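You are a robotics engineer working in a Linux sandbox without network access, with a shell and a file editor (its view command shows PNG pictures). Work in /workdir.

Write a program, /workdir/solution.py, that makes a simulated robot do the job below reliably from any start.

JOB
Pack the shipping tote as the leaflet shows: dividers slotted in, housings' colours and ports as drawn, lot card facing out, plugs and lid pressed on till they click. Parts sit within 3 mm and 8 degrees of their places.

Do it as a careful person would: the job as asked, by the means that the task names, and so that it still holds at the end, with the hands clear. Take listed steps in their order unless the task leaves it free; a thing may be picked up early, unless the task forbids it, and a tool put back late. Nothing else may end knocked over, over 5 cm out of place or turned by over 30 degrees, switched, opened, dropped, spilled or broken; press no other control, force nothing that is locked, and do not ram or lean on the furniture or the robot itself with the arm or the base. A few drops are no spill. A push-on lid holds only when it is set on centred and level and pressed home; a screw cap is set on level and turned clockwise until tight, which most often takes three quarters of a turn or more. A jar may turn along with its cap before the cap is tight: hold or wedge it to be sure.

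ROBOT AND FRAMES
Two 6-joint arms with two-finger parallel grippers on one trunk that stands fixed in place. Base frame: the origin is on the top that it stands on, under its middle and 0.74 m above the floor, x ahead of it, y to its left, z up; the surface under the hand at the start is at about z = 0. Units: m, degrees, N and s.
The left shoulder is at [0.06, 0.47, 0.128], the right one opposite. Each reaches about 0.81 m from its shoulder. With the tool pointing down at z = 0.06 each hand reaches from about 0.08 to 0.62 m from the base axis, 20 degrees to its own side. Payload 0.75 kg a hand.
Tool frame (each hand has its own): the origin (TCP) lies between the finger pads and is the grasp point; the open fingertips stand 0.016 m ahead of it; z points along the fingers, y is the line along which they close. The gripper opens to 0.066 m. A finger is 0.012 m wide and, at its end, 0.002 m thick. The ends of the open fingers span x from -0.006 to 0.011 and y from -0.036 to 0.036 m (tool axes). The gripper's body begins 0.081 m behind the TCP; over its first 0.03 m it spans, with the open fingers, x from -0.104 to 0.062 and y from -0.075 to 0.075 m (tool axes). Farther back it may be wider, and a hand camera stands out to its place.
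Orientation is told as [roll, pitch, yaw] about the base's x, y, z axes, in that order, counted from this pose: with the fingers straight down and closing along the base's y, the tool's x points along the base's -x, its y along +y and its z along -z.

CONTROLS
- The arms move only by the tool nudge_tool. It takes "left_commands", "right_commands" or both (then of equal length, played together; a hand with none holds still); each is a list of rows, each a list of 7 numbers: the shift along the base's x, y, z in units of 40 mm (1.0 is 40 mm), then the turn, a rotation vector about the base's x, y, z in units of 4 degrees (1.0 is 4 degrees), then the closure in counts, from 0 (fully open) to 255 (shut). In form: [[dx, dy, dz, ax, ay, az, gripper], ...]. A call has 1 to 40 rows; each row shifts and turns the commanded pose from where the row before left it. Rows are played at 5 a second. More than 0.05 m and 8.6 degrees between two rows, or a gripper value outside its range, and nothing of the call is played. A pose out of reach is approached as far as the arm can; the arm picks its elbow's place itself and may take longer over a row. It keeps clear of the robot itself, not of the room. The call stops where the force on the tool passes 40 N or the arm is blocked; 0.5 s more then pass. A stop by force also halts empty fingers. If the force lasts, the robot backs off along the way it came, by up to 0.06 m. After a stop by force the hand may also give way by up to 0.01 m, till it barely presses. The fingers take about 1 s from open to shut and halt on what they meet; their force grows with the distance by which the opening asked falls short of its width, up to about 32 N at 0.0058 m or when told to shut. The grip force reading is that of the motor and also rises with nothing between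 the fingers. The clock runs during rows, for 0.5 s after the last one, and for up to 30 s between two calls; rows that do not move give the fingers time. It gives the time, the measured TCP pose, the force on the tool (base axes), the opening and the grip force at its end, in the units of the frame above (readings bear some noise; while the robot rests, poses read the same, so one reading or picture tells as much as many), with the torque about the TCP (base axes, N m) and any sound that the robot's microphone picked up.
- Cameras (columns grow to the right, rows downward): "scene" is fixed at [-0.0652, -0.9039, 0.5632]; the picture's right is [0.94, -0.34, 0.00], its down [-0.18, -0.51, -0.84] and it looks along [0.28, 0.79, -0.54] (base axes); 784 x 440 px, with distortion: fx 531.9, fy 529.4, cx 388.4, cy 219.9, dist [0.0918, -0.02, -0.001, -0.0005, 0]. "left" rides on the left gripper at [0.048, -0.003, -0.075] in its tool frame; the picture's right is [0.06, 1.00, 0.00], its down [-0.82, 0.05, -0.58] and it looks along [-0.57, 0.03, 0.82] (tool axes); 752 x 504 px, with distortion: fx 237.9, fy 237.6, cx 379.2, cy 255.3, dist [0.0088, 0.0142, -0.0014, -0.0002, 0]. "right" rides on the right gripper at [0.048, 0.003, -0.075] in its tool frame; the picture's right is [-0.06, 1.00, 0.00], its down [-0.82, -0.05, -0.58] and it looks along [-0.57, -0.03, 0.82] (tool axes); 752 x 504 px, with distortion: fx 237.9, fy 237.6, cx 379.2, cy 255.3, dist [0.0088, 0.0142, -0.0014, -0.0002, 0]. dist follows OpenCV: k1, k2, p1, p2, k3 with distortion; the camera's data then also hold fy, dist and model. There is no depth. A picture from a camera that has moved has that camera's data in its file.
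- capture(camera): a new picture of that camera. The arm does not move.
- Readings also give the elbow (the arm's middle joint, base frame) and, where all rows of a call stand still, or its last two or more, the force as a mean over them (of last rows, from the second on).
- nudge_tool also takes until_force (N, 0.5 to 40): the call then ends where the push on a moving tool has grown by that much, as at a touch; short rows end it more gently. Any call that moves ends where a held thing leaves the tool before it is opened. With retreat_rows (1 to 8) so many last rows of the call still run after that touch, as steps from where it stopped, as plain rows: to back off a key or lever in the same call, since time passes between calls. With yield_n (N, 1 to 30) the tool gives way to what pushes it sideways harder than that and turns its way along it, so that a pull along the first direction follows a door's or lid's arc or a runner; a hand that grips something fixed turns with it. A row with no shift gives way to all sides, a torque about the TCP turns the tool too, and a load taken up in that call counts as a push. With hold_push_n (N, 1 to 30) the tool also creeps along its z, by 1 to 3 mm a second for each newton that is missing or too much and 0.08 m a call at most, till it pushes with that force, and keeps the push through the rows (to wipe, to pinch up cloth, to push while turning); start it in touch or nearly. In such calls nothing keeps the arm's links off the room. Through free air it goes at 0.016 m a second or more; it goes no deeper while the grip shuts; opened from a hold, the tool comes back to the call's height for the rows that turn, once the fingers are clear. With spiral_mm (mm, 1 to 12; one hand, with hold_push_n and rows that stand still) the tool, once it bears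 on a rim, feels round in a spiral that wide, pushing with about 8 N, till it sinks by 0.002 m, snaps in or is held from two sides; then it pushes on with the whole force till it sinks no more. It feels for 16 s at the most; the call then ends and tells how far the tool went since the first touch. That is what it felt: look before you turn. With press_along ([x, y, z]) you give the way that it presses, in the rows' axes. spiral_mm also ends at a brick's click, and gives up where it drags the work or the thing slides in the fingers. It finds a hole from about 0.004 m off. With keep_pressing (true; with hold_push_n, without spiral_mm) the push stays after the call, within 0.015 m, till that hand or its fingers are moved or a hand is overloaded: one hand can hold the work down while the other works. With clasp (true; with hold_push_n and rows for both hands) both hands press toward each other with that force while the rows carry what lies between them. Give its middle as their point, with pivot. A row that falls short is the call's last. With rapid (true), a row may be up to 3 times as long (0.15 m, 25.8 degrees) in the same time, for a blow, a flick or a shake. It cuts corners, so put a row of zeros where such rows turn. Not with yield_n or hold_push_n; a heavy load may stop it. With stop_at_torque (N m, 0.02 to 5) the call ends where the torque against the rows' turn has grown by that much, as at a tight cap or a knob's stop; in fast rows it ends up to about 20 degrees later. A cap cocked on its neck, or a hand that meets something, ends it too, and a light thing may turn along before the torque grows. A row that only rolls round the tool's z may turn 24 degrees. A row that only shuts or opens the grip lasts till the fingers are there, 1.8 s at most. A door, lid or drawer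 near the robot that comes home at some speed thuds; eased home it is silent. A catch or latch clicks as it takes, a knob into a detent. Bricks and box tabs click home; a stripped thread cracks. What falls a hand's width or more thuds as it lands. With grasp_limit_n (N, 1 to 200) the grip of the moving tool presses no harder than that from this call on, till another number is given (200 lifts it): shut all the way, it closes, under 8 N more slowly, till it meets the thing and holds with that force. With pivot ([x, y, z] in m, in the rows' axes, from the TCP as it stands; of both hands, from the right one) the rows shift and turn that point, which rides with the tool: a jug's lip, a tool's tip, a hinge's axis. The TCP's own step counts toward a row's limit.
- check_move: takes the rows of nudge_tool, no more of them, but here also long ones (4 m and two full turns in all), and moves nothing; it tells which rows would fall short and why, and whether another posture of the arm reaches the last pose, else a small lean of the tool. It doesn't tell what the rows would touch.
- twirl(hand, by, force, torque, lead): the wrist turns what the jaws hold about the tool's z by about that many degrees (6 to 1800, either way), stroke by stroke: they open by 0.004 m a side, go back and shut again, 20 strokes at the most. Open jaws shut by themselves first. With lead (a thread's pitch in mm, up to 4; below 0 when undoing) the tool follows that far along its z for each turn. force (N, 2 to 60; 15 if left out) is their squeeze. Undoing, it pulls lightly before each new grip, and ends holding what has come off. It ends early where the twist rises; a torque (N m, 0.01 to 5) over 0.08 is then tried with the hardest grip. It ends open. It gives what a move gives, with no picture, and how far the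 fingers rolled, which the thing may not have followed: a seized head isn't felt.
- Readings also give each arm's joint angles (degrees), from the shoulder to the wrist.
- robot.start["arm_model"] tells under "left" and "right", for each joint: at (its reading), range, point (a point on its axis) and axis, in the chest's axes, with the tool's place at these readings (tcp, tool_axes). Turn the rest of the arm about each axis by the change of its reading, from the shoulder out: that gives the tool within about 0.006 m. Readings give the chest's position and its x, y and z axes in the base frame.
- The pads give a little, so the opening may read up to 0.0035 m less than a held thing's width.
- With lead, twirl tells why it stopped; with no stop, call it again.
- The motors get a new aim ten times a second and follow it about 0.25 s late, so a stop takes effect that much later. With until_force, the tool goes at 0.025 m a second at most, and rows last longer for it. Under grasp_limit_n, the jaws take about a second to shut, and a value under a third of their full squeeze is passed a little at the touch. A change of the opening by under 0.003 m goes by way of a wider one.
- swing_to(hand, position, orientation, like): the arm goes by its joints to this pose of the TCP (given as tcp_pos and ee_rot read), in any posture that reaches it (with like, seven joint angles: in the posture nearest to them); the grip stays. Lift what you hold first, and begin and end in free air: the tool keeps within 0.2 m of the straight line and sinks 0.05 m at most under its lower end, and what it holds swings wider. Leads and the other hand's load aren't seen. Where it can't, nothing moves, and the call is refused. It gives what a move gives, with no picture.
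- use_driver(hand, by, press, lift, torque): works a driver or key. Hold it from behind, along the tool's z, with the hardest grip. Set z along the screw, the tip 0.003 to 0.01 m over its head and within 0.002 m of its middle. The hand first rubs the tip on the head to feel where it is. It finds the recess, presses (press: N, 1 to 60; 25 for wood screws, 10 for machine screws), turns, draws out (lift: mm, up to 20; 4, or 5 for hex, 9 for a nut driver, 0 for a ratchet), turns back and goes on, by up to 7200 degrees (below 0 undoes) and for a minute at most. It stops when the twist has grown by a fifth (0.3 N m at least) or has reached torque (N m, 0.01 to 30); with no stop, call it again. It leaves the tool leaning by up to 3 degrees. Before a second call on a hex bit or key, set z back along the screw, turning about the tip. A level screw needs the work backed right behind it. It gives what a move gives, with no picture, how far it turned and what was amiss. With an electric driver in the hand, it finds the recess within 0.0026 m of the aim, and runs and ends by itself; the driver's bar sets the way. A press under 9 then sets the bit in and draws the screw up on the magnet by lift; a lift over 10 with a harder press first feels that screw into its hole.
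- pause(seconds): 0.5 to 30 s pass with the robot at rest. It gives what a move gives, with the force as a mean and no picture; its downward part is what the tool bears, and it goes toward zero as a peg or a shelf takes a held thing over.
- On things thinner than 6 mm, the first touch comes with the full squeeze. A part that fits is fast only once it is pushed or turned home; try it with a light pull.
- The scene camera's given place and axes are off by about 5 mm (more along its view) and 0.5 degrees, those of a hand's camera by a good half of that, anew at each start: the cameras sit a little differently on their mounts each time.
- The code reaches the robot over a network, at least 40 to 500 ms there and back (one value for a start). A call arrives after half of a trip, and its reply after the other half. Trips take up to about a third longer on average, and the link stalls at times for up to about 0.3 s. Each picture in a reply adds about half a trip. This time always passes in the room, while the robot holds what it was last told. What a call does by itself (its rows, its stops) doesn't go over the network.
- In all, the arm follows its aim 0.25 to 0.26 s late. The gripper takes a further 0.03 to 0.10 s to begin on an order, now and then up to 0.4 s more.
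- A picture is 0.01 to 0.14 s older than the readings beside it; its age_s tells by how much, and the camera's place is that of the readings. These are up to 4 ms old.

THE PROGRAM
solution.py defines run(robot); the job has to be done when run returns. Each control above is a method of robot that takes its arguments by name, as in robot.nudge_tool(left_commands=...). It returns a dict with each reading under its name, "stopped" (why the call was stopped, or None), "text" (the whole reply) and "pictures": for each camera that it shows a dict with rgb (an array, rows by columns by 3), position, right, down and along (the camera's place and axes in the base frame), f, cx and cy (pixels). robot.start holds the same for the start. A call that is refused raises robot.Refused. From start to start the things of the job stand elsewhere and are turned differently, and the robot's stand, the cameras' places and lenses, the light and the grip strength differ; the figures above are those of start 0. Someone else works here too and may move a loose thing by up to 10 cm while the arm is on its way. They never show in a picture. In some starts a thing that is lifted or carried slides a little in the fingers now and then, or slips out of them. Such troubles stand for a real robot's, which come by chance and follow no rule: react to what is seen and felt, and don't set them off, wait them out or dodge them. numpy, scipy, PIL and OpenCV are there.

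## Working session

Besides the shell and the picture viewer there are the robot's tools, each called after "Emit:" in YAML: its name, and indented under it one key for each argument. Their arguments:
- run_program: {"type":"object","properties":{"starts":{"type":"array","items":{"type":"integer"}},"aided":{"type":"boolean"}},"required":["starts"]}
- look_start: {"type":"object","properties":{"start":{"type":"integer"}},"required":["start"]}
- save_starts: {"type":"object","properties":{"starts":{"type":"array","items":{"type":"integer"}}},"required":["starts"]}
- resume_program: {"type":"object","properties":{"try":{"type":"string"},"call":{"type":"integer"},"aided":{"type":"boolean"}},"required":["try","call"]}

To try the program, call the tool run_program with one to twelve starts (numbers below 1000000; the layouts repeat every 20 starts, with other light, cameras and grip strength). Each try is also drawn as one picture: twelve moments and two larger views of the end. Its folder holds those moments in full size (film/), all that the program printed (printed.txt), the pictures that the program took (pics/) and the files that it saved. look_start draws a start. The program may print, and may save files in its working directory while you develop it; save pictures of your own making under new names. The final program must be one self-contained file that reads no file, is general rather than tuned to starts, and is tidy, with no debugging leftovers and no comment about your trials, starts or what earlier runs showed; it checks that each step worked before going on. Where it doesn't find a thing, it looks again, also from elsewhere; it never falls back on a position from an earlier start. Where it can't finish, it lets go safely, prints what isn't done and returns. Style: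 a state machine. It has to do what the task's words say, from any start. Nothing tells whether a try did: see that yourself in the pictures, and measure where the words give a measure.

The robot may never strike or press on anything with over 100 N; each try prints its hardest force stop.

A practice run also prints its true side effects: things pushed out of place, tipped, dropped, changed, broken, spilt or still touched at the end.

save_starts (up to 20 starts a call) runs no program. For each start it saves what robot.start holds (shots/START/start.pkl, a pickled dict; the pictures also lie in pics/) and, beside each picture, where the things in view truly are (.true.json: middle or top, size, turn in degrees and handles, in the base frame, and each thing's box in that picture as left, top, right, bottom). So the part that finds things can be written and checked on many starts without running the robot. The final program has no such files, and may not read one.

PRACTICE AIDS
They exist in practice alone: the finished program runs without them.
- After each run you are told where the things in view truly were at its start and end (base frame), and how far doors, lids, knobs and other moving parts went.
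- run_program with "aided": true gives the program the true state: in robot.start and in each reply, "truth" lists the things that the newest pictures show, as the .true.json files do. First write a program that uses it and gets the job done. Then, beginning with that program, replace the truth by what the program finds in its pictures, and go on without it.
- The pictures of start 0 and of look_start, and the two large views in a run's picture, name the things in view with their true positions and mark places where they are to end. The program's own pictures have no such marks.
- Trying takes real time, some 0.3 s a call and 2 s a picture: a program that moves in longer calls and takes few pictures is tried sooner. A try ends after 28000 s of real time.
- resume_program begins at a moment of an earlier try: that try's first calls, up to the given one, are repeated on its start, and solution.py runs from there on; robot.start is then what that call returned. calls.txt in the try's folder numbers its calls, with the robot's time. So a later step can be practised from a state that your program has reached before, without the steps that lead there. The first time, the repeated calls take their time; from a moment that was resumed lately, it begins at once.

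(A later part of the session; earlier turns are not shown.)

```bash
cd /workdir && python3 - <<'E'
import sys,collections;sys.path.insert(0,'dev')
from rp import *
from core import *
from scipy.optimize import differential_evolution as de
D=pickle.load(open('runs/020_start0/chk.pkl','rb'))
S=SHOULDERS['right'];bad=np.array(["robot's body" in t for q,t in D]);F=[links(S,q) for q,t in D]
T=np.array([f[-1] for f in F]);UA=np.array([f[1][:3,2] for f in F])
def dd(p):
    x,y,z,r,z0,z1,r1,h,lo=p
    pts=np.array([(x,y,z),(x,-y,z),(x,0,z)]+[(0,0,a) for a in np.linspace(z0,z1,6)])*MM;R=np.r_[[r]*3,[r1]*6]
    P=(np.einsum('nij,kj->nki',T[:,:3,:3],pts)+T[:,None,:3,3]-S)/MM
    return (np.hypot(length(P[...,:2]),np.maximum(np.maximum(P[...,2]-h,lo-P[...,2]),0))-R).min(1)
def cost(p): return np.logaddexp(0,dd(p)*np.where(bad,1,-1)/2).sum()
r=de(cost,[(-40,40),(0,80),(-150,-20),(40,170),(-250,-100),(-100,20),(40,170),(-80,150),(-130,0)],seed=0,maxiter=150,tol=1e-4);d=dd(r.x)
print(r.x.round(),((d<0)!=bad).sum(),d[bad].max(),d[~bad].min())
for i in np.where(bad&(d>4))[0][:8]: print(d[i].round(),(D[i][0]/DEG).round(),D[i][1][30:120])
E
```

```text
[  -2.   30.  -94.  152. -196.  -20.  142.  -49.  -49.] 35 22.203476768324435 -12.269322672723376
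10.0 [ 54.  -8. 153. -44.  48. 130.] ow 5 (row 5: the arm would meet the robot's body; short by 0.004 m and 0.0 degrees; no cle
22.0 [ -3. -14. 164.  98.  20.  54.] ow 5 (row 5: the arm would meet the robot's body; short by 0.02 m and 0.0 degrees; no clea
15.0 [ 11. -25. 163.   3.  23.  -6.] ow 5 (row 5: the arm would meet the robot's body; short by 0.008 m and 0.0 degrees; no cle
7.0 [ 76. -22. 160. -40.  33. -94.] ow 5 (row 5: the arm would meet the robot's body; short by 0.015 m and 0.0 degrees; no cle
12.0 [ 38.  -4. 147. -21.  59. 151.] ow 5 (row 5: the arm would meet the robot's body; short by 0.006 m and 0.0 degrees; no cle
8.0 [-12. -33. 151.  -0.  62.  40.] ow 5 (row 5: the arm would meet the robot's body; short by 0.005 m and 0.0 degrees; no cle
7.0 [-28. -18. 154.  -0.  44.  43.] ow 5 (row 5: the arm would meet the robot's body; short by 0.005 m and 0.0 degrees; no cle
7.0 [-20. -25. 167. -21.   9.  26.] ow 5 (row 5: the arm would meet the robot's body; short by 0.005 m and 0.0 degrees; no cle
```

```bash
cd /workdir && python3 - <<'E'
from ed import *
sub('80_','''        if body_room < 6 * MM or finger_room < -1.5 * MM:
''','''        foot_room = length((apply(pose, HAND_CORE) - arm.shoulder)[:, :2]).min() - FOOT_ZONE
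        if body_room < 6 * MM or finger_room < -1.5 * MM or foot_room < 0:
''','''+ max(1 - finger_room / 0.005, 0) * 2 + 4 * arm.mishaps_near(low))''',
'''+ max(1 - finger_room / 0.005, 0) * 2 + max(1 - foot_room / 0.025, 0) * 6
                + 4 * arm.mishaps_near(low))''',
'''AWKWARD, DEAD_END = 8.0, 30.0
''','''AWKWARD, DEAD_END = 8.0, 30.0

# An arm keeps these points of its hand at least so far from the axis of its own foot.
HAND_CORE = np.array([(0, 40, -94), (0, -40, -94), (0, 0, -196), (0, 0, -20)]) * MM
FOOT_ZONE = 0.135
''')
sub('50_','[-170, -100, 21,','[-170, -100, 26,',
'''    @property
    def touches(self):
        """Whether the tool pushes down harder than the shoulder's friction would explain."""
        return self.force[2] * length(self.tool[:2, 3] - self.shoulder[:2]) > 1.7
''','''    @property
    def moment(self):
        """How hard the tool pushes down, as a torque at the shoulder."""
        return self.force[2] * length(self.tool[:2, 3] - self.shoulder[:2])

    @property
    def touches(self):
        return self.moment > self.FRICTION

    @property
    def burdened(self):
        return self.moment < -1.3 * self.FRICTION
''','''    SAG = np.array([0, 0, 0.3, 0, 0, 0]) * DEG
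''','''    SAG = np.array([0, 0, 0.3, 0, 0, 0]) * DEG
    FRICTION = 1.7
''')
sub('20_','''    """A face that is known by a dark spot beside a light one."""
    normal: np.ndarray
    dark: np.ndarray
    light: np.ndarray
''','''    """A face that is known by a dark spot, or one of a colour, beside a light one."""
    normal: np.ndarray
    dark: np.ndarray
    light: np.ndarray
    colour: int = None
''','''patch((-24, 24), (-1, -1), (33, 37)),
                  patch((-27, 27), (-1, -1), (16, 28)))''','''patch((-24, 24), (-1, -1), (24, 40)),
                  patch((-24, 24), (-1, -1), (0, 16)), GREEN)''')
sub('30_','''        dark, light = (self._at(self.blue''','''        if mark.colour:
            return np.subtract(*(self._at(self.classes, pixels) & mark.colour > 0).mean(1))
        dark, light = (self._at(self.blue''')
sub('70_','''        view.cover(self.leaflet.corners)
        view.cover(apply(self.tote, TOTE.body.corners), 1)''','''        self.cover_fixtures(view)
        view.cover(apply(self.tote, TOTE.body.corners), 1)''',
'''    def notice_wood(self, view):
        view.cover(self.leaflet.corners)''','''    def notice_wood(self, view):
        self.cover_fixtures(view)''',
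'''        view.cover(self.leaflet.corners)
        for thing in self.loose + [''','''        self.cover_fixtures(view)
        for thing in self.loose + [''',
'''    def notice(self, view, shapes=PARTS):''','''    def cover_fixtures(self, view):
        for pose, solid in ROBOT_SOLIDS + self.leaflet.solids:
            view.cover(apply(pose, solid.corners))

    def notice(self, view, shapes=PARTS):''')
sub('30_','''        if ((points - self.eye) @ self.pose[:3, 2]).max() > 0.01:
            hull''','''        ahead = (points - self.eye) @ self.pose[:3, 2] - 0.02
        if ahead.max() > 0:
            cuts = [a + (b - a) * front / (front - back) for (a, front), (b, back)
                    in product(zip(points, ahead), repeat=2) if front > 0 >= back]
            points = np.vstack([points[ahead > 0], *cuts])
            hull''')
sub('88_','''            if not entered() and arm.force[2] < 6:
''','''            if not (entered() or blocked()):
''','''        if entered():
            arm.press''','''        if entered() and not (place.skew and blocked()):
            arm.press''','''        if feel and not home():''','''        if feel and not (place.skew or home()):''',
'''            return height() < place.entry - 2.5 * MM or home()
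''','''            return height() < place.entry - 2.5 * MM or home()

        def blocked():
            return arm.touches if place.skew else arm.force[2] > 6
''','''    def release(self, arm, wider):''','''    def unburden(self, arm):
        """Lowers and lets go of a part that has brought the tote up with it."""
        for _ in range(12):
            if arm.moment < 0.5 * arm.FRICTION:
                arm.dip(6 * MM)
        self.release(arm, 0.006)

    def release(self, arm, wider):''')
sub('90_','''                arm.held = None
            self.planner.withdraw(arm)''','''                arm.held = None
            elif arm.held and arm.burdened:
                self.handler.unburden(arm)
            self.planner.withdraw(arm)''')
sub('85_','''        return bool(self.known(shape)) or self.examine_tote(shape)''','''        if not self.known(shape):
            self.examine_tote(shape)
        return bool(self.known(shape))''',
'''            self._visit(shape, lambda spot: self.look_at(spot, **angles))
            if not any''','''            self._visit(shape, lambda spot: self.look_at(spot, **angles))
            for thing in [thing for thing in self.scene.loose if thing.shape is shape]:
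                if not self.known(shape):
                    self.read_mark(thing)
            if not any''',
'''    def examine_anew(self, part):''','''    def read_mark(self, thing):
        """Looks at an unsure thing from either side, to see which way its mark faces."""
        sides = [np.arctan2(*(sign * thing.pose[1::-1, 1])) for sign in (1, -1)]
        for side, arm in product(sides, self.nearer_first(thing.middle)):
            poses = [viewpoint(thing.middle, side + turn * DEG, elevation * DEG, 0.2)
                     for elevation in (55, 65) for turn in (0, 30, -30)]
            if thing.unsure and self.planner.view_from(arm, poses):
                view = self.scene.look(arm)
                fit = best_match(view, thing, on_table(thing.pose, 3, 3), self.scene.wood_solids())
                thing = faced([view], Thing(thing.shape, fit.pose if fit.good() else thing.pose))
                self.scene.remember(thing)

    def examine_anew(self, part):''',
'''        for arm in sorted(self.scene.arms, key=lambda arm: length(arm.shoulder[:2] - spot[:2])):
''','''        for arm in self.nearer_first(spot):
''','''    def views_of(self''','''    def nearer_first(self, spot):
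        return sorted(self.scene.arms, key=lambda arm: length(arm.shoulder[:2] - spot[:2]))

    def views_of(self''')
E
python3 build.py dev/wrap.py dev/x4.py; python3 dev/h5.py >/dev/null; python3 - <<'E'
import re
s=open('/workdir/dev/h5.py').read().replace("k=max(len","print(lab);k=max(len");exec(s)
E
```

```text
['4:263 40 -40', '0:212 0 0', '0:214 24 -24', '0:228 0 0', '0:230 20 -20', '6:245 8 -8']
6
```

Emit:
run_program:
  starts: [9,10,11,12,14,15,16,18]
  aided: true

```text
start 9: the program ran to its end; ended at 1700 s after 1020 calls; force stops 0; side effects: none; picture: runs/021_start9/film.png
truly, at the start (base frame, m): shipping tote middle [0.277, 0.057, 0.025], turned -95.0 degrees; long divider middle [0.3, 0.314, 0.021], turned -52.0 degrees; short divider middle [0.273, 0.293, 0.021], turned -52.0 degrees; short divider middle [0.247, 0.272, 0.021], turned -52.0 degrees; lot card middle [0.22, 0.251, 0.025], turned -52.0 degrees; valve housing middle [0.201, -0.465, 0.011], turned -86.0 degrees; valve housing middle [0.517, -0.428, 0.011], turned 124.0 degrees; valve housing middle [0.547, -0.309, 0.011], turned -61.0 degrees; valve housing middle [0.332, -0.121, 0.011], turned -172.0 degrees; valve housing middle [0.428, -0.229, 0.011], turned -97.0 degrees; valve housing middle [0.23, -0.322, 0.011], turned -101.0 degrees; port plug middle [0.3, -0.476, 0.011], turned -120.0 degrees; port plug middle [0.467, -0.142, 0.011], turned 48.0 degrees; port plug middle [0.252, -0.247, 0.011], turned -74.0 degrees; port plug middle [0.617, -0.27, 0.011], turned -146.0 degrees; port plug middle [0.484, -0.094, 0.011], turned -105.0 degrees
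truly, at the end (base frame, m): shipping tote middle [0.281, 0.059, 0.025], turned -95.0 degrees; long divider middle [0.29, 0.059, 0.025], turned -94.0 degrees; short divider middle [0.287, 0.021, 0.025], turned -5.0 degrees; short divider middle [0.293, 0.097, 0.025], turned -5.0 degrees; lot card middle [0.22, 0.251, 0.025], turned -52.0 degrees; valve housing middle [0.12, -0.169, 0.011], turned -116.0 degrees; valve housing middle [0.317, -0.019, 0.015], turned -95.0 degrees; valve housing middle [0.323, 0.058, 0.018], turned -96.0 degrees; valve housing middle [0.264, 0.138, 0.015], turned -95.0 degrees; valve housing middle [0.257, 0.062, 0.015], turned -95.0 degrees; valve housing middle [0.251, -0.014, 0.015], turned -95.0 degrees; port plug middle [0.318, -0.006, 0.031], turned -67.0 degrees; port plug middle [0.324, 0.07, 0.034], turned 65.0 degrees; port plug middle [0.258, 0.075, 0.031], turned -33.0 degrees; port plug middle [0.134, 0.389, 0.011], turned -88.0 degrees; port plug middle [0.265, 0.151, 0.031], turned -50.0 degrees
No plug is to be found.
Not done: plug, lot card, lid

start 10: the program ran to its end; ended at 1500 s after 738 calls; force stops 1, the hardest at 46 N; side effects: st plug3 is still touched; picture: runs/021_start10/film.png
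truly, at the start (base frame, m): shipping tote middle [0.257, 0.063, 0.025], turned -69.0 degrees; long divider middle [0.257, 0.341, 0.021], turned -58.0 degrees; short divider middle [0.228, 0.322, 0.021], turned -58.0 degrees; short divider middle [0.2, 0.304, 0.021], turned -58.0 degrees; lot card middle [0.171, 0.286, 0.025], turned -58.0 degrees; valve housing middle [0.222, -0.389, 0.011], turned 20.0 degrees; valve housing middle [0.475, -0.294, 0.011], turned -63.0 degrees; valve housing middle [0.435, -0.044, 0.011], turned 113.0 degrees; valve housing middle [0.403, -0.23, 0.011], turned 77.0 degrees; valve housing middle [0.427, 0.04, 0.011], turned -35.0 degrees; valve housing middle [0.092, -0.19, 0.011], turned -106.0 degrees; port plug middle [0.352, -0.28, 0.011], turned 98.0 degrees; port plug middle [0.496, -0.46, 0.011], turned 24.0 degrees; port plug middle [0.312, -0.213, 0.011], turned 96.0 degrees; port plug middle [0.215, -0.319, 0.011], turned -7.0 degrees; port plug middle [0.259, -0.261, 0.011], turned 119.0 degrees
truly, at the end (base frame, m): shipping tote middle [0.156, 0.02, 0.025], turned -78.0 degrees; long divider middle [0.165, 0.022, 0.025], turned -78.0 degrees; short divider middle [0.172, -0.015, 0.025], turned 12.0 degrees; short divider middle [0.157, 0.059, 0.025], turned 12.0 degrees; lot card middle [0.17, 0.286, 0.025], turned -58.0 degrees; valve housing middle [0.134, -0.174, 0.014], turned -30.0 degrees; valve housing middle [0.213, -0.046, 0.015], turned -78.0 degrees; valve housing middle [0.181, 0.102, 0.015], turned -78.0 degrees; valve housing middle [0.133, 0.014, 0.015], turned -78.0 degrees; valve housing middle [0.117, 0.089, 0.015], turned -78.0 degrees; valve housing middle [0.148, -0.06, 0.015], turned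 -78.0 degrees; port plug middle [0.352, -0.28, 0.011], turned 98.0 degrees; port plug middle [0.146, -0.047, 0.031], turned 100.0 degrees; port plug middle [0.312, -0.213, 0.011], turned 96.0 degrees; port plug middle [0.11, -0.005, 0.054], turned -102.0 degrees; port plug middle [0.131, -0.153, 0.013], turned 147.0 degrees
Not done: plug, plug, plug, plug, lot card, lid

start 11: the program ran to its end; ended at 672 s after 416 calls; force stops 0; side effects: none; picture: runs/021_start11/film.png
truly, at the start (base frame, m): shipping tote middle [0.312, 0.065, 0.025], turned -99.0 degrees; long divider middle [0.312, 0.327, 0.021], turned -70.0 degrees; short divider middle [0.28, 0.315, 0.021], turned -70.0 degrees; short divider middle [0.248, 0.303, 0.021], turned -70.0 degrees; lot card middle [0.216, 0.291, 0.025], turned -70.0 degrees; valve housing middle [0.489, -0.023, 0.011], turned 90.0 degrees; valve housing middle [0.282, -0.267, 0.011], turned 26.0 degrees; valve housing middle [0.483, 0.145, 0.011], turned 63.0 degrees; valve housing middle [0.516, -0.378, 0.011], turned -93.0 degrees; valve housing middle [0.3, -0.123, 0.011], turned -99.0 degrees; valve housing middle [0.409, -0.281, 0.011], turned 108.0 degrees; port plug middle [0.318, -0.451, 0.011], turned 19.0 degrees; port plug middle [0.199, -0.341, 0.011], turned -43.0 degrees; port plug middle [0.432, -0.084, 0.011], turned -167.0 degrees; port plug middle [0.211, -0.306, 0.011], turned -9.0 degrees; port plug middle [0.478, -0.236, 0.011], turned -131.0 degrees
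truly, at the end (base frame, m): shipping tote middle [0.317, 0.064, 0.025], turned -99.0 degrees; long divider middle [0.325, 0.062, 0.025], turned -99.0 degrees; short divider middle [0.319, 0.025, 0.025], turned -9.0 degrees; short divider middle [0.331, 0.1, 0.025], turned -9.0 degrees; lot card middle [0.215, 0.291, 0.025], turned -69.0 degrees; valve housing middle [0.358, 0.057, 0.015], turned -99.0 degrees; valve housing middle [0.346, -0.017, 0.015], turned -99.0 degrees; valve housing middle [0.37, 0.131, 0.015], turned -99.0 degrees; valve housing middle [0.389, -0.227, 0.011], turned -132.0 degrees; valve housing middle [0.281, -0.007, 0.015], turned -100.0 degrees; valve housing middle [0.117, -0.004, 0.011], turned -10.0 degrees; port plug middle [0.318, -0.451, 0.011], turned 19.0 degrees; port plug middle [0.042, -0.094, 0.011], turned -81.0 degrees; port plug middle [0.199, -0.341, 0.011], turned -43.0 degrees; port plug middle [0.432, -0.084, 0.011], turned -167.0 degrees; port plug middle [0.211, -0.306, 0.011], turned -9.0 degrees
Not done: orange housing, orange housing, plug, plug, plug, plug, plug

start 12: the program ran to its end; ended at 1647 s after 922 calls; force stops 1, the hardest at 40 N; side effects: none; picture: runs/021_start12/film.png
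truly, at the start (base frame, m): shipping tote middle [0.151, 0.034, 0.025], turned -98.0 degrees; long divider middle [0.333, 0.272, 0.021], turned -120.0 degrees; short divider middle [0.304, 0.289, 0.021], turned -120.0 degrees; short divider middle [0.275, 0.306, 0.021], turned -120.0 degrees; lot card middle [0.245, 0.323, 0.025], turned -120.0 degrees; valve housing middle [0.195, -0.315, 0.011], turned -45.0 degrees; valve housing middle [0.614, -0.333, 0.011], turned 130.0 degrees; valve housing middle [0.467, -0.102, 0.011], turned -10.0 degrees; valve housing middle [0.47, 0.056, 0.011], turned -40.0 degrees; valve housing middle [0.316, -0.115, 0.011], turned -7.0 degrees; valve housing middle [0.302, -0.196, 0.011], turned 148.0 degrees; port plug middle [0.439, -0.183, 0.011], turned -71.0 degrees; port plug middle [0.361, -0.256, 0.011], turned -91.0 degrees; port plug middle [0.505, -0.323, 0.011], turned -131.0 degrees; port plug middle [0.18, -0.14, 0.011], turned 156.0 degrees; port plug middle [0.21, -0.242, 0.011], turned -159.0 degrees
truly, at the end (base frame, m): shipping tote middle [0.168, 0.034, 0.025], turned -100.0 degrees; long divider middle [0.177, 0.031, 0.025], turned -100.0 degrees; short divider middle [0.169, -0.006, 0.025], turned -10.0 degrees; short divider middle [0.183, 0.069, 0.025], turned -10.0 degrees; lot card middle [0.242, 0.325, 0.025], turned -120.0 degrees; valve housing middle [0.208, 0.026, 0.015], turned -101.0 degrees; valve housing middle [0.223, 0.101, 0.015], turned -100.0 degrees; valve housing middle [0.194, -0.049, 0.015], turned -100.0 degrees; valve housing middle [0.367, 0.013, 0.011], turned -13.0 degrees; valve housing middle [0.13, -0.037, 0.015], turned -100.0 degrees; valve housing middle [0.144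, 0.041, 0.018], turned -101.0 degrees; port plug middle [0.211, 0.039, 0.031], turned -20.0 degrees; port plug middle [0.197, -0.036, 0.031], turned -40.0 degrees; port plug middle [0.382, 0.038, 0.007], turned 60.0 degrees; port plug middle [0.225, 0.114, 0.031], turned 177.0 degrees; port plug middle [0.132, -0.024, 0.031], turned -130.0 degrees
Not done: plug, lot card, lid

start 14: the program ran to its end; ended at 1441 s after 778 calls; force stops 0; side effects: none; picture: runs/021_start14/film.png
truly, at the start (base frame, m): shipping tote middle [0.196, 0.002, 0.025], turned -168.0 degrees; long divider middle [0.302, 0.264, 0.021], turned -95.0 degrees; short divider middle [0.268, 0.267, 0.021], turned -95.0 degrees; short divider middle [0.234, 0.271, 0.021], turned -95.0 degrees; lot card middle [0.2, 0.274, 0.025], turned -95.0 degrees; valve housing middle [0.263, -0.174, 0.011], turned 109.0 degrees; valve housing middle [0.363, -0.557, 0.011], turned 166.0 degrees; valve housing middle [0.376, -0.136, 0.011], turned -176.0 degrees; valve housing middle [0.023, -0.244, 0.011], turned 55.0 degrees; valve housing middle [0.422, -0.309, 0.011], turned 64.0 degrees; valve housing middle [0.469, -0.417, 0.011], turned 1.0 degrees; port plug middle [0.434, -0.215, 0.011], turned -41.0 degrees; port plug middle [0.312, -0.284, 0.011], turned 114.0 degrees; port plug middle [0.41, -0.072, 0.011], turned 71.0 degrees; port plug middle [0.363, -0.049, 0.011], turned -147.0 degrees; port plug middle [0.192, -0.146, 0.011], turned 25.0 degrees
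truly, at the end (base frame, m): shipping tote middle [0.198, 0.015, 0.025], turned -164.0 degrees; long divider middle [0.2, 0.007, 0.025], turned 16.0 degrees; short divider middle [0.236, 0.017, 0.025], turned -74.0 degrees; short divider middle [0.164, -0.004, 0.025], turned -74.0 degrees; lot card middle [0.178, 0.083, 0.028], turned -164.0 degrees; valve housing middle [0.136, -0.046, 0.015], turned -164.0 degrees; valve housing middle [0.282, -0.004, 0.015], turned -164.0 degrees; valve housing middle [0.208, -0.025, 0.015], turned -164.0 degrees; valve housing middle [0.265, 0.058, 0.015], turned -164.0 degrees; valve housing middle [0.118, 0.018, 0.015], turned -164.0 degrees; valve housing middle [0.191, 0.039, 0.015], turned -164.0 degrees; port plug middle [0.295, -0.001, 0.031], turned -167.0 degrees; port plug middle [0.148, -0.042, 0.031], turned 155.0 degrees; port plug middle [0.204, 0.042, 0.031], turned 82.0 degrees; port plug middle [0.131, 0.021, 0.031], turned -124.0 degrees; port plug middle [0.221, -0.022, 0.031], turned 44.0 degrees
Not done: lid

start 15: the program ran to its end; ended at 2165 s after 1148 calls; force stops 0; side effects: none; picture: runs/021_start15/film.png
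truly, at the start (base frame, m): shipping tote middle [0.288, 0.071, 0.025], turned -107.0 degrees; long divider middle [0.353, 0.367, 0.021], turned -88.0 degrees; short divider middle [0.319, 0.365, 0.021], turned -88.0 degrees; short divider middle [0.285, 0.364, 0.021], turned -88.0 degrees; lot card middle [0.251, 0.363, 0.025], turned -88.0 degrees; valve housing middle [0.461, -0.165, 0.011], turned 99.0 degrees; valve housing middle [0.515, -0.466, 0.011], turned 5.0 degrees; valve housing middle [0.458, 0.168, 0.011], turned 122.0 degrees; valve housing middle [0.61, -0.345, 0.011], turned 23.0 degrees; valve housing middle [0.324, -0.164, 0.011], turned -69.0 degrees; valve housing middle [0.21, -0.361, 0.011], turned -159.0 degrees; port plug middle [0.48, -0.352, 0.011], turned 168.0 degrees; port plug middle [0.201, -0.102, 0.011], turned -3.0 degrees; port plug middle [0.42, -0.264, 0.011], turned -115.0 degrees; port plug middle [0.43, -0.492, 0.011], turned -170.0 degrees; port plug middle [0.228, -0.159, 0.011], turned 71.0 degrees
truly, at the end (base frame, m): shipping tote middle [0.301, 0.066, 0.025], turned -75.0 degrees; lot card middle [0.233, 0.047, 0.028], turned -74.0 degrees; tote lid middle [0.31, 0.069, 0.057], turned -75.0 degrees; divider holder middle [0.295, 0.364, 0.008], turned -87.0 degrees; plug holder middle [0.358, -0.38, 0.007], turned -90.0 degrees; red hose plug middle [0.355, 0.784, 0.008], turned -90.0 degrees; cloth tray middle [0.318, -0.783, 0.011], turned -90.0 degrees; pink lens cloth middle [0.196, -0.783, 0.01], its own corners [[0.107, -0.642, 0.005], [0.14, -0.921, 0.005], [0.231, -0.924, 0.005], [0.286, -0.645, 0.005]], 53% lying open; green pane cloth middle [0.425, -0.782, 0.012], its own corners [[0.358, -0.649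, 0.005], [0.339, -0.911, 0.005], [0.509, -0.911, 0.005], [0.5, -0.655, 0.005]], 43% lying open; red hose middle [0.244, 0.807, 0.004]; red hose plug middle [0.355, 0.83, 0.008], turned -90.0 degrees
Not done: lid

start 16: the program ran to its end; ended at 901 s after 506 calls; force stops 0; side effects: none; picture: runs/021_start16/film.png
truly, at the start (base frame, m): shipping tote middle [0.216, 0.084, 0.025], turned 78.0 degrees; long divider middle [0.291, 0.43, 0.021], turned -87.0 degrees; short divider middle [0.257, 0.428, 0.021], turned -87.0 degrees; short divider middle [0.223, 0.426, 0.021], turned -87.0 degrees; valve housing middle [0.128, -0.127, 0.011], turned -177.0 degrees; valve housing middle [0.354, -0.053, 0.011], turned -104.0 degrees; valve housing middle [0.458, 0.058, 0.011], turned 126.0 degrees; valve housing middle [0.433, -0.241, 0.011], turned -32.0 degrees; valve housing middle [0.186, -0.244, 0.011], turned -159.0 degrees; valve housing middle [0.224, -0.133, 0.011], turned 71.0 degrees; port plug middle [0.474, -0.097, 0.011], turned 46.0 degrees; port plug middle [0.279, -0.371, 0.011], turned 35.0 degrees; port plug middle [0.488, -0.319, 0.011], turned -29.0 degrees; port plug middle [0.621, -0.221, 0.011], turned -26.0 degrees; port plug middle [0.171, -0.172, 0.011], turned 119.0 degrees; port plug middle [0.2, -0.304, 0.011], turned 143.0 degrees
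truly, at the end (base frame, m): shipping tote middle [0.213, 0.084, 0.025], turned 80.0 degrees; long divider middle [0.203, 0.085, 0.025], turned -101.0 degrees; short divider middle [0.211, 0.123, 0.025], turned -11.0 degrees; short divider middle [0.197, 0.048, 0.025], turned -10.0 degrees; lot card middle [0.191, 0.424, 0.025], turned -87.0 degrees; valve housing middle [0.199, -0.47, 0.014], turned 22.0 degrees; valve housing middle [0.158, 0.016, 0.015], turned 79.0 degrees; valve housing middle [0.172, 0.091, 0.015], turned 80.0 degrees; valve housing middle [0.433, -0.241, 0.011], turned -32.0 degrees; valve housing middle [0.186, -0.244, 0.011], turned -159.0 degrees; valve housing middle [0.224, -0.133, 0.011], turned 71.0 degrees; port plug middle [0.279, -0.371, 0.011], turned 35.0 degrees; port plug middle [0.488, -0.319, 0.011], turned -29.0 degrees; port plug middle [0.171, -0.172, 0.011], turned 119.0 degrees; port plug middle [0.2, -0.304, 0.011], turned 143.0 degrees; tote lid middle [0.572, 0.43, 0.014], turned 167.0 degrees
Not done: purple housing, orange housing, orange housing, orange housi

start 18: the program ran to its end; ended at 776 s after 414 calls; force stops 0; side effects: none; picture: runs/021_start18/film.png
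truly, at the start (base frame, m): shipping tote middle [0.234, 0.044, 0.025], turned 45.0 degrees; long divider middle [0.244, 0.305, 0.021], turned -55.0 degrees; short divider middle [0.216, 0.286, 0.021], turned -55.0 degrees; short divider middle [0.188, 0.266, 0.021], turned -55.0 degrees; lot card middle [0.161, 0.246, 0.025], turned -55.0 degrees; valve housing middle [0.201, -0.274, 0.011], turned -81.0 degrees; valve housing middle [0.303, -0.188, 0.011], turned 121.0 degrees; valve housing middle [0.187, -0.156, 0.011], turned -24.0 degrees; valve housing middle [0.351, -0.496, 0.011], turned -149.0 degrees; valve housing middle [0.193, -0.451, 0.011], turned 102.0 degrees; valve housing middle [0.5, -0.371, 0.011], turned -93.0 degrees; port plug middle [0.314, -0.313, 0.011], turned -68.0 degrees; port plug middle [0.312, -0.274, 0.011], turned 4.0 degrees; port plug middle [0.56, -0.331, 0.011], turned 11.0 degrees; port plug middle [0.412, -0.204, 0.011], turned -8.0 degrees; port plug middle [0.409, -0.128, 0.011], turned -178.0 degrees
truly, at the end (base frame, m): shipping tote middle [0.228, 0.054, 0.025], turned 48.0 degrees; long divider middle [0.221, 0.059, 0.025], turned -132.0 degrees; short divider middle [0.195, 0.032, 0.025], turned -42.0 degrees; short divider middle [0.247, 0.087, 0.025], turned -43.0 degrees; lot card middle [0.162, 0.247, 0.025], turned -54.0 degrees; valve housing middle [0.197, 0.081, 0.015], turned 47.0 degrees; valve housing middle [0.095, -0.072, 0.011], turned 138.0 degrees; valve housing middle [0.146, 0.025, 0.015], turned 48.0 degrees; valve housing middle [0.351, -0.496, 0.011], turned -149.0 degrees; valve housing middle [0.193, -0.451, 0.011], turned 102.0 degrees; valve housing middle [0.5, -0.371, 0.011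], turned -93.0 degrees; port plug middle [0.314, -0.313, 0.011], turned -68.0 degrees; port plug middle [0.312, -0.274, 0.011], turned 4.0 degrees; port plug middle [0.56, -0.331, 0.011], turned 11.0 degrees; port plug middle [0.412, -0.204, 0.011], turned -8.0 degrees; port plug middle [0.409, -0.128, 0.011], turned -178.0 degrees
Not done: purple housing, orange housing, orange housing, orange housi
```

```bash
cd /workdir; sed -i "s/^print(s.replace/s=re.sub(r' t=\\\\d+','',s).replace(' slipped out of the fing',' SLIP').replace(' housing','').replace('\\\\n','| ')\nprint(s.replace/" ev; ./ev 021_start{9,10,11,12,14,15,16,18}
```

```text
== 021_start9
| 50 longL c0.0 l0: s76 S ok shorL shorL purpR | 188 purpR c3.2 l15: s206 s218 s230 S ok | 245 purpR c5.9 l15 RELAY: h!255 purpL oranR oranR | 327 oranR c6.1 l30: [339 insert: the tote is not where it was] <343 carry SET_DOWN r 2.7> oranL | 373 plugR c0.1 l0: s395 S ok | 408 plugR c0.2 l0: s428 s434 S ok | 448 plugR c1.6 l15: s468 s477 S ok | 489 plugR c1.7 l15: s511 s523 S ok | 540 plugR c3.9 l30: s562 s573 [575 insert: the tote is not where it was] <579 carry INSERT r 3.7> p!582 p!584 S ok | 607 plugR c5.8 l30: s629 s637 S p!658 p!661 BAD661 EX670+ | 670 plugL c7.9 l40 RELAY FALLEN: h!682 | 689 plugR c8.3 l55 RELAY FALLEN: m!692 EX706- EX726- EX738- EX752- EX760- EX774- EX827- EX829- EX839- EX851- EX865- EX873- EX916- EX930- EX940- EX952- EX966- EX974- EX1019- [1019 No plug is to be found.] [1020 Not done: plug, lot card, lid]
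== 021_start10
 longL shorL shorL purpR purpR purpL oranR | 270 oranR c1.6 l0: s290 S ok | 305 oranL c1.8 l0: [316 pick: the orange SLIP] EX324+ oranL plugR plugR | 406 plugR c1.0 l15: S p!434 BAD446 EX453+ | 453 plugL c8.2 l40 RELAY FALLEN: m!455 EX461+ | 461 plugL c9.4 l50 RELAY FALLEN: | 479 plugR c1.3 l15: p!491 p!493 s500 p!502 s510 p!512 s523 p!525 s532 p!534 s546 [546 insert: the plug does not go in] <550 carry INSERT r 2.5> [550 insert: there is no way to the tote] <552 carry INSERT r 2.6> [552 insert: there is no way to the tote] <554 carry INSERT r 2.6> [554 insert: there is no way to the tote] <556 carry INSERT r 2.6> [556 insert: there is no way to the tote] <558 carry INSERT r 2.6> [558 insert: there is no way to the tote] <560 carry SET_DOWN r 0.2> | 567 plugL c0.0 l0: p!580 p!582 s589 p!591 s598 p!600 s607 p!609 s616 p!618 s629 [629 insert: the plug does not go in] <632 carry INSERT l 0.4> p!634 p!636 s643 p!645 s651 p!653 s661 p!663 s670 p!672 s679 [679 insert: the plug does not go in] <682 carry INSERT l 0.6> p!684 p!686 s695 p!697 s703 p!705 s712 p!714 s723 p!725 s735 [735 insert: the plug does not go in] [738 leave: the left arm was stopped: stopped in row ] [738 Not done: plug, plug, plug, plug, lot card, lid]
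== 021_start11
 longL shorL shorL purpL purpR | 214 purpR c6.0 l30 RELAY: purpL oranR | 285 oranR c3.0 l15: [298 insert: the tote is not where it was] <302 carry INSERT r 2.6> [307 insert: the tote is not where it was] <311 carry INSERT r 2.4> [316 insert: the tote is not where it was] <320 carry INSERT r 2.4> [325 insert: the tote is not where it was] [327 recover: the orange slipped out of the f] EX339+ | 339 oranR c3.0 l15: [355 insert: the tote is not where it was] <359 carry INSERT r 1.6> [364 insert: the tote is not where it was] <368 carry INSERT r 1.6> [373 insert: the tote is not where it was] <377 carry INSERT r 1.7> [382 insert: the tote is not where it was] <386 carry INSERT r 1.7> [391 insert: the tote is not where it was] <395 carry INSERT r 1.7> [400 insert: the tote is not where it was] <404 carry INSERT r 1.7> [409 insert: the tote is not where it was] [416 Not done: orange, orange, plug, ]
== 021_start12
 longL shorL shorL purpR purpR purpR | 248 oranR c2.5 l0: s264 s274 S ok oranR oranL | 343 plugR c0.0 l0: s362 s370 S ok | 393 plugR c0.0 l0: s414 S ok | 426 plugR c0.0 l0: s445 s451 p!453 S ok | 464 plugR c0.0 l0: s486 S ok | 498 plugR c1.2 l15: s521 s531 S ok | 545 plugR c1.8 l15: s570 p!572 s578 p!580 S BAD604 EX611+ | 611 plugL c8.6 l45 RELAY FALLEN: EX628+ | 628 plugL c0.1 l0: p!639 p!641 s650 p!652 s662 p!664 s670 p!672 s682 p!684 s690 [690 insert: the plug does not go in] <693 carry SET_DOWN l 0.5> h!695 | 699 plugL c0.0 l0: m!701 | 701 plugL c0.3 l5 RELAY FALLEN: | 717 plugL c10.7 l50 FALLEN: p!728 p!730 s737 p!739 s744 p!746 s756 p!758 s765 p!767 s773 [773 insert: the plug does not go in] <776 carry INSERT l 3.5> p!778 p!780 s787 p!789 s795 p!797 s804 p!806 s813 p!815 s822 [822 insert: the plug does not go in] <825 carry INSERT l 3.5> p!827 p!829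 s835 p!837 s842 p!844 s852 p!854 s860 p!862 s867 [867 insert: the plug does not go in] <870 carry SET_DOWN l 1.8> [875 set_down: the left arm was stopped: stopped in r] <877 carry SET_DOWN l 1.8> [881 set_down: the plug SLIPers] EX890+ | 890 plugL c7.8 l45 FALLEN: EX905+ | 905 plugL c8.0 l45 FALLEN: EX921+ [922 Not done: plug, lot card, lid]
== 021_start14
 longL shorL shorL purpR purpR purpR oranR oranR | 273 oranR c3.0 l15: s298 s308 s317 S ok plugR plugR | 380 plugR c0.0 l0: s399 s409 S ok | 425 plugR c0.0 l0: s449 s457 S ok plugR | 498 plugR c4.5 l15: m!502 | 504 plugR c10.6 l55 RELAY FALLEN: plugL | 598 lotL c0.5 l0: h!614 S ok | 624 lid(L c0.1 l0: | 627 lid(L c0.1 l0: [643 insert: the tote is not where it was] <649 carry INSERT l 0.1> h!653 [657 insert: the tote is not where it was] <663 carry INSERT l 0.1> [671 insert: the tote is not where it was] [673 recover: the left arm was stopped: it fell short] <678 carry INSERT l 0.1> h!682 [686 insert: the tote is not where it was] [688 recover: the left arm was stopped: it fell short] <693 carry INSERT l 0.1> [701 insert: the tote is not where it was] <707 carry INSERT l 0.1> [715 insert: the tote is not where it was] <721 carry INSERT l 0.1> [729 insert: the tote is not where it was] <735 carry INSERT l 0.1> [743 insert: the tote is not where it was] <749 carry INSERT l 0.1> [757 insert: the tote is not where it was] <763 carry INSERT l 0.1> [771 insert: the tote is not where it was] [778 Not done: lid]
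== 021_start15
 longL | 86 shorL c0.0 l0: h!101 S ok | 121 shorL c0.1 l0: h!138 S ok purpR | 188 purpL c1.4 l0: [198 pick: the purple SLIP] EX206+ purpL | 231 purpR c7.8 l30: s256 s267 s277 s288 s300 [300 insert: the purple does not go in] <304 carry INSERT r 4.4> s318 s327 s336 s348 s357 [357 insert: the purple does not go in] <361 carry SET_DOWN r 3.0> purpL | 397 oranR c1.3 l0: h!408 S ok oranR | 440 oranR c3.0 l15 RELAY: oranL plugR plugL plugR | 553 plugR c1.1 l15: s577 s586 p!588 S ok | 608 plugR c1.9 l15: s629 s635 S ok | 646 plugR c3.8 l30: s665 s675 p!677 S ok | 743 lotL c0.4 l0: S ok | 772 lid(L c0.2 l0: [785 insert: the lid SLIPers] EX793+ | 793 lid(L c0.0 l0: S BAD829 EX840+ EX850+ <850 noplan> | 850 lid(L c0.0 l0: [861 insert: the tote is not where it was] [909 recover: the tote is not in sight] [943 recover: the tote is not in sight] [977 recover: the tote is not in sight] [1011 recover: the tote is not in sight] [1045 recover: the tote is not in sight] [1079 recover: the tote is not in sight] [1113 recover: the tote is not in sight] [1147 recover: the tote is not in sight] [1148 Not done: lid]
== 021_start16
[10 prepare: the leaflet's stand is not in sight] longL shorL shorL | 174 purpR c1.4 l0: m!179 purpR | 205 purpL c2.9 l15: s228 [230 insert: the tote is not where it was] <233 carry INSERT l 2.7> s242 [244 insert: the tote is not where it was] <247 carry INSERT l 2.7> s258 [260 insert: the tote is not where it was] <263 carry INSERT l 2.7> [267 insert: the tote is not where it was] <270 carry INSERT l 2.7> s281 [283 insert: the tote is not where it was] <286 carry INSERT l 2.7> [290 insert: the tote is not where it was] <293 carry INSERT l 2.7> [297 insert: the tote is not where it was] <300 carry INSERT l 2.7> [304 insert: the tote is not where it was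] <307 carry INSERT l 2.7> s320 [322 insert: the tote is not where it was] <325 carry INSERT l 2.7> s335 [337 insert: the tote is not where it was] <340 carry INSERT l 2.7> S ok | 359 purpR c6.2 l30: [373 insert: the tote is not where it was] [375 recover: the purple slipped out of the f] [376 recover: the left arm was stopped: stopped in ro] EX395+ EX409- EX423- EX437- EX448- | 488 purpR c16.4 l35 RELAY FALLEN: [489 pick: the right arm was stopped: it fell short] | 491 purpR c16.4 l35 RELAY FALLEN: [493 pick: the right arm was stopped: it fell short] | 495 purpR c17.1 l45 RELAY FALLEN: [497 pick: the right arm was stopped: it fell short] | 499 purpR c17.1 l45 RELAY FALLEN: [501 pick: the right arm was stopped: it fell short] | 503 purpR c3.7 l25 RELAY FALLEN: [505 pick: the right arm was stopped: it fell short] [506 Not done: purple, orange, orange]
== 021_start18
 longL shorL | 144 shorL c0.0 l0: s178 S ok | 201 purpR c1.3 l0: m!204 purpR | 228 purpR c2.1 l0: [239 insert: the tote is not where it was] <243 carry INSERT r 2.2> S ok | 264 purpR c7.2 l30: [276 insert: the tote is not where it was] <280 carry INSERT r 4.4> [285 insert: the tote is not where it was] <289 carry INSERT r 4.4> [294 insert: the tote is not where it was] <298 carry INSERT r 4.4> [303 insert: the tote is not where it was] <307 carry INSERT r 4.4> [312 insert: the tote is not where it was] <316 carry INSERT r 4.5> [321 insert: the tote is not where it was] <325 carry INSERT r 4.4> [330 insert: the tote is not where it was] <334 carry INSERT r 4.5> [339 insert: the tote is not where it was] <343 carry INSERT r 4.5> s358 [360 insert: the tote is not where it was] <364 carry INSERT r 4.5> [369 insert: the tote is not where it was] <373 carry INSERT r 4.5> [378 insert: the tote is not where it was] <382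 carry INSERT r 4.5> s396 [398 insert: the tote is not where it was] <402 carry INSERT r 4.5> [407 insert: the tote is not where it was] [414 Not done: purple, orange, orange]
```

```bash
cd /workdir && cat >> dev/rp.py <<'E'
def state(run,n,new=False,keep=None):
    "replays up to call n and what the program then computes"
    m=loadrun(run,new);m.KEEP=lambda k:k in (keep or (n,));return m,replay(m,run,n)
def overlay(run,n,s=1):
    m,p=state(run,n);v=m.VIEWS[n];sc=p.scene
    return show(m,v,[m.Thing(m.TOTE,sc.tote)]+[a.held.within(a.tool) for a in sc.arms if a.held],s)
E
./lg 021_start11 294 298; ./lg 021_start16 229 230; ./lg 021_start18 274 276; rm -f v/m.png; python3 - <<'E'
import sys;sys.path.insert(0,'/workdir/dev')
from rp import *
mont([overlay('021_start11',298),overlay('021_start16',230),overlay('021_start18',276),overlay('021_start9',575)],2,'/workdir/v/m.png',.85)
E
```

```text
295 at [ 1.8 -0.6 61.7 1. -1.4 0. ] F [-0.2 0.7 0.2] w27.4 
296 tote right 0.95 209 [ 0.2 0.2 -0.2 0.1 -0.1 0. ]
296 held right 1.00 144 [ 0.4 -0.1 1. -0.2 0.1 -0. ] 
297 at [ 0.9 2.9 13.3 0.3 0. -0.4] F [-0.2 0.3 0.1] w27.4 
298 tote right FAIL 0.66 93
298 tote right FAIL 0.60 86
298 tote right FAIL 0.59 85
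298 held right 1.00 116 [ 0. 0. 0.1 -0.1 0. 0. ] 
298 PRINT insert: the tote is not where it was
229 at [-5.9 -3.3 17.4 -1. 1.3 0.3] F [-0.1 -0.9 -2.3] w27.0 
230 tote left FAIL 0.60 82
230 tote left FAIL 0.62 85
230 tote left FAIL 0.61 83
230 held left 1.00 143 [0. 0. 0.1 0.1 0. 0. ] 
230 PRINT insert: the tote is not where it was
274 tote right 0.98 138 [-1.1 0.3 -0. -0. 0.1 0. ]
274 held right 0.85 126 [-0.7 0.1 0.1 0.5 -0.2 -0.4] 
275 at [ 0.4 -3.1 11.7 -0.2 0. -0.2] F [-0.5 0.8 -0.2] w27.4 
276 tote right FAIL 0.64 77
276 tote right FAIL 0.64 74
276 tote right FAIL 0.62 72
276 held right 0.91 98 [-0.1 0.1 0.3 0.3 0. 0.3] 
276 PRINT insert: the tote is not where it was
```

View /workdir/v/m.png

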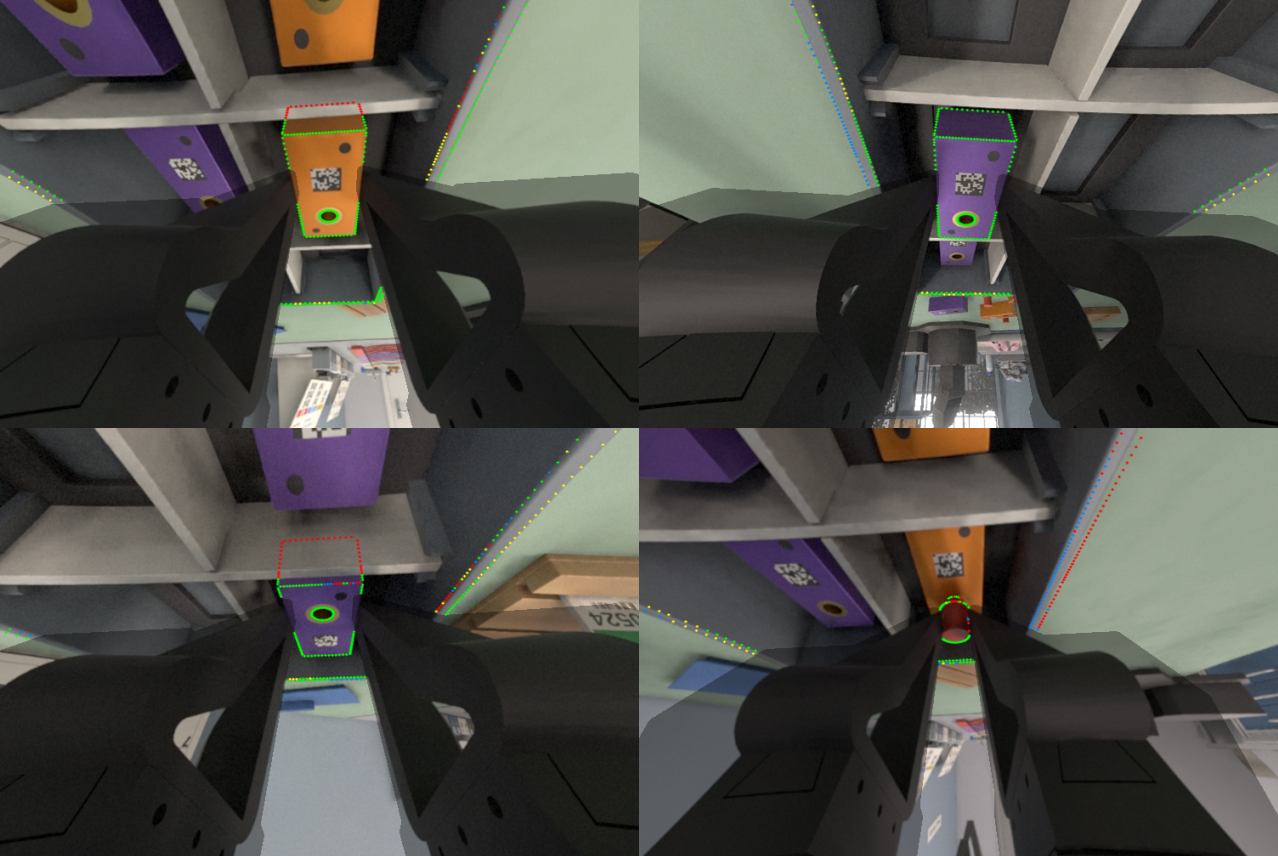

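```bash
cd /workdir && cat > st <<'E'
#!/usr/bin/env python3
# st kind run... : seat traces
import sys,re
for run in sys.argv[2:]:
    L=open(f'/workdir/runs/{run}/log.txt').read().split('\n');cur=[];name='';k=0
    for l in L:
        if 'CHOOSE' in l: name=l.split()[3][:4];k=0;lean=l.split('lean ')[1].split()[0]
        if ' held ' in l: cur=[]
        m=re.search(r'at \[(.*?)\] F \[(.*?)\](.*)',l)
        if m: a=[float(x) for x in m[1].split()];cur.append('%.1f,%.1f,%.1f/%.0f%s'%(*a[:3],float(m[2].split()[2]),'P'*('push' in m[3])))
        if 'click' in l: cur.append('C')
        if 'SEAT' in l:
            k+=1
            if name in sys.argv[1] and k<4: print(run.split('t')[-1]+':'+l.split()[0],'l'+lean,l.split()[2][0],len(cur),' '.join(cur[-5:-1]))
E
chmod +x st; ./st plug 021_start{12,14} ; ./lt 021_start12 356 380 plug | sed 's/port \[[0-9]* -[0-9]* 11\][^|]*|*//g' | cut -c1-150
```

```text
12:362 l0 F 5 -1.5,0.4,10.5/1 0.8,0.3,5.1/2 0.5,0.5,3.6/5 0.6,0.5,3.5/6
12:370 l0 F 6 -2.8,0.1,10.6/0 -2.8,0.6,9.8/-1 -4.5,0.5,8.9/4 -4.4,0.6,7.5/7
12:380 l0 T 2 -5.0,0.1,3.8/5P
12:414 l0 F 5 -0.9,0.8,10.3/0 0.9,1.0,4.1/1 1.2,1.0,3.8/3 1.3,1.0,3.6/5
12:422 l0 T 6 -1.4,0.5,10.8/0 1.2,0.6,4.6/0 1.8,0.6,3.2/5 -4.8,0.6,-2.6/10P
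12:445 l0 F 5 -1.2,-0.6,9.5/1 -0.4,-0.5,5.1/3 -0.3,-0.7,4.1/5 -0.2,-0.7,4.0/5
12:451 l0 F 4 -3.0,-0.1,13.1/0 -1.3,-0.5,9.6/1 -0.7,-0.6,7.3/6
12:460 l0 T 2 -1.6,-0.3,-0.7/6P
12:486 l0 F 10 -1.3,-0.7,11.7/-1 0.7,-0.6,5.0/0 0.7,-0.7,4.2/2 0.4,-0.2,3.8/1
12:494 l0 T 6 -1.7,-0.6,9.3/-0 -1.6,0.1,9.4/-1 -0.7,0.2,2.8/2 -4.9,0.7,-2.4/18P
12:521 l15 F 9 -1.8,-0.6,9.6/0 -2.0,-0.2,6.4/1 -1.3,-0.4,4.4/3 -1.3,-0.4,4.3/3
12:531 l15 F 8 -2.2,-0.2,8.1/-0 -1.4,-0.2,6.2/2 -1.5,-0.2,4.9/3 -1.6,-0.2,4.5/5
12:541 l15 T 8 -1.0,-0.5,6.0/3 -0.9,-0.3,4.5/5 -1.2,-0.4,3.5/6 -3.8,-0.1,-0.5/16P
12:570 l15 F 10 0.3,1.2,8.0/1 0.1,1.2,5.3/5 0.0,1.1,4.8/4 0.0,1.1,4.6/5
12:578 l15 F 6 -0.7,1.1,13.8/0 0.7,1.1,9.7/2 0.8,0.9,9.2/4 0.0,0.7,8.9/8
12:588 l15 T 2 -5.1,1.0,4.5/2P
12:650 l0 F 9 2.5,2.1,9.9/3 1.9,1.8,10.3/-0 0.9,-0.4,6.5/4 1.0,-1.0,5.4/10
12:662 l0 F 10 2.3,1.5,9.6/-1 -0.1,-0.8,4.7/3 -0.3,-1.2,4.5/3 -0.4,-1.3,4.4/7
12:670 l0 F 2 -1.2,-5.2,-5.7/5P
12:737 l50 F 7 1.1,1.8,9.3/0 1.3,1.0,8.9/1 1.4,2.0,4.9/4 1.9,3.2,4.2/7
12:744 l50 F 5 1.9,-0.1,10.7/1 1.5,1.5,9.8/-0 0.3,1.6,7.0/4 0.0,3.6,5.4/8
12:756 l50 F 2 1.4,10.6,-14.0/3P
14:348 l0 T 8 -0.4,-0.7,9.7/-1 0.4,0.2,5.0/4 0.5,0.3,3.0/6 -0.3,-1.7,-1.1/17P
14:376 l0 T 11 -0.1,0.9,5.9/1 -0.3,0.9,4.1/4 0.1,1.0,3.1/6 -1.4,-1.4,-0.8/17P
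14:399 l0 F 7 1.0,-0.8,8.7/0 -0.2,-1.2,8.2/1 -0.5,-0.1,5.6/3 -0.5,0.3,4.2/6
14:409 l0 F 8 -0.6,-0.5,10.4/1 0.3,2.3,5.5/1 0.7,2.0,4.3/4 0.6,1.8,3.8/5
14:421 l0 T 2 -0.5,-3.2,-0.7/5P
14:449 l0 F 10 -2.0,-0.5,9.0/-0 -1.3,0.2,5.3/1 -0.6,-0.1,4.7/5 -0.4,-0.1,3.6/5
14:457 l0 F 6 -3.7,-2.1,11.6/-1 -2.4,-1.7,10.0/0 -2.4,-1.7,8.3/4 -2.6,-1.8,6.5/7
14:467 l0 T 8 -0.5,-0.0,4.2/0 -0.7,-0.0,3.7/1 -0.7,-0.4,3.3/1 -1.8,-2.9,-0.2/17P
14:494 l0 T 8 -1.1,-0.7,6.7/1 -0.9,-0.5,4.0/5 -0.8,-0.7,3.4/6 -2.8,-2.0,-1.0/16P
14:538 l0 T 6 -0.5,-1.7,4.8/3 -0.3,-1.5,3.7/3 -0.4,-1.5,3.4/5 -0.9,1.4,-2.2/17P
356 at [-0.6 0.1 14.8 -0.2 -0. -0.2] F [0.1 1. 1.1] w12.1 ##     
357 held right 0.95 35 [-0. 0. 0.1 0.3 0.2 0.]
357 packed 1.00 54 [-0.2 0.2 0.1 0. -0. -0.1]
358 at [-1.5 0.4 10.5 -0.5 -0. 0.] F [1.6 0.8 1.] w12.1
359 at [0.8 0.3 5.1 -0.6 -0.5 0.1] F [0.1 -0.6 2.] w12.1
360 at [0.5 0.5 3.6 -0.5 -0.8 0.1] F [-1.1 -3.5 5.2] w12.1
361 at [0.6 0.5 3.5 -0.5 -0.9 0.] F [-0.4 -4. 6.1] w12.1
362 at [0.5 0.5 3.8 -0.4 -0.9 0.5] F [-0.8 -2.5 -1.4] w12.1
362 SEAT False {'feel': False}
363 at [-1.4 1.7 12.5 -0. -0.1 0.1] F [-0.4 -0.1 -2.4] w12.1
364 held right 0.97 35 [-0. 0.1 0. 0.4 0.1 0.]
364 packed 0.67 35 [-1.6 0.3 0. -0. -0.1 0.7]
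365 at [-2.5 1.3 14.4 -0.4 0.2 0.2] F [-0.3 -3.5 -0.8] w12.1
366 at [-2.8 0.1 10.6 -0.7 -0. -0.2] F [-0.4 -2.5 0.1] w12.1
367 at [-2.8 0.6 9.8 -0.5 -0.1 -0.] F [-0.2 -3.3 -1.4] w12.1
368 at [-4.5 0.5 8.9 -0.2 0.4 0.2] F [-0.6 -0.2 4.1] w12.1
369 at [-4.4 0.6 7.5 -0.2 0.4 0.2] F [-1. -0.2 6.6] w12.1
370 at [-4.4 0.6 7.4 -0.2 0.1 0.2] F [-0.4 -4.6 1.3] w12.1
370 SEAT False {'feel': False}
371 at [-2.5 1. 9.9 -0.2 -0.5 -0.] F [0.1 2.3 -1.3] w12.1
372 held right 0.87 33 [1.7 -0.3 -1.7 -0.3 -2. 0.1]
372 packed 0.70 30 [-1. -0.7 0.1 0.1 -0.1 -0.5]
373 at [-2.6 0.5 10.7 -0.5 -0.6 -0.1] F [-0.3 2.1 -1.3] w12.1
374 at [-3. 0.5 11.7 -0.5 -0.5 -0.1] F [0.9 -1.1 -1.5] w12.1
375 at [-5. 0.4 10.1 -0.5 0.1 0.] F [-0.1 -1.8 -0.1] w12.1
376 at [-3.7 0.2 10.1 -0.5 -0.2 0.] F [-1.1 -2.8 -0.4] w12.1
377 at [-3.1 0.1 9. -0.5 -0.4 0.] F [0.9 -0.8 1.3] w12.1
378 at [-2.9 0.1 7.5 -0.5 -0.6 0.] F [0.3 0.2 6.1] w12.1
379 TEXT ['the right tool went since the first touch: [0.0002, 0.0015, -0.0035]', 'heard: snap', 'stopped in row 9 (right hand): it sank and bears aga
379 at [-5. 0.1 3.8 -0.5 -0.2 -0.] F [0.3 -1.7 5.] w12.1 {'push': 15, , 'spiral_mm': 3}
380 at [-5.2 0. 4.5 -0.5 -0.1 -0.] F [-0.1 -1.5 -2.8] w12.1
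380 SEAT True {'feel': True}
```

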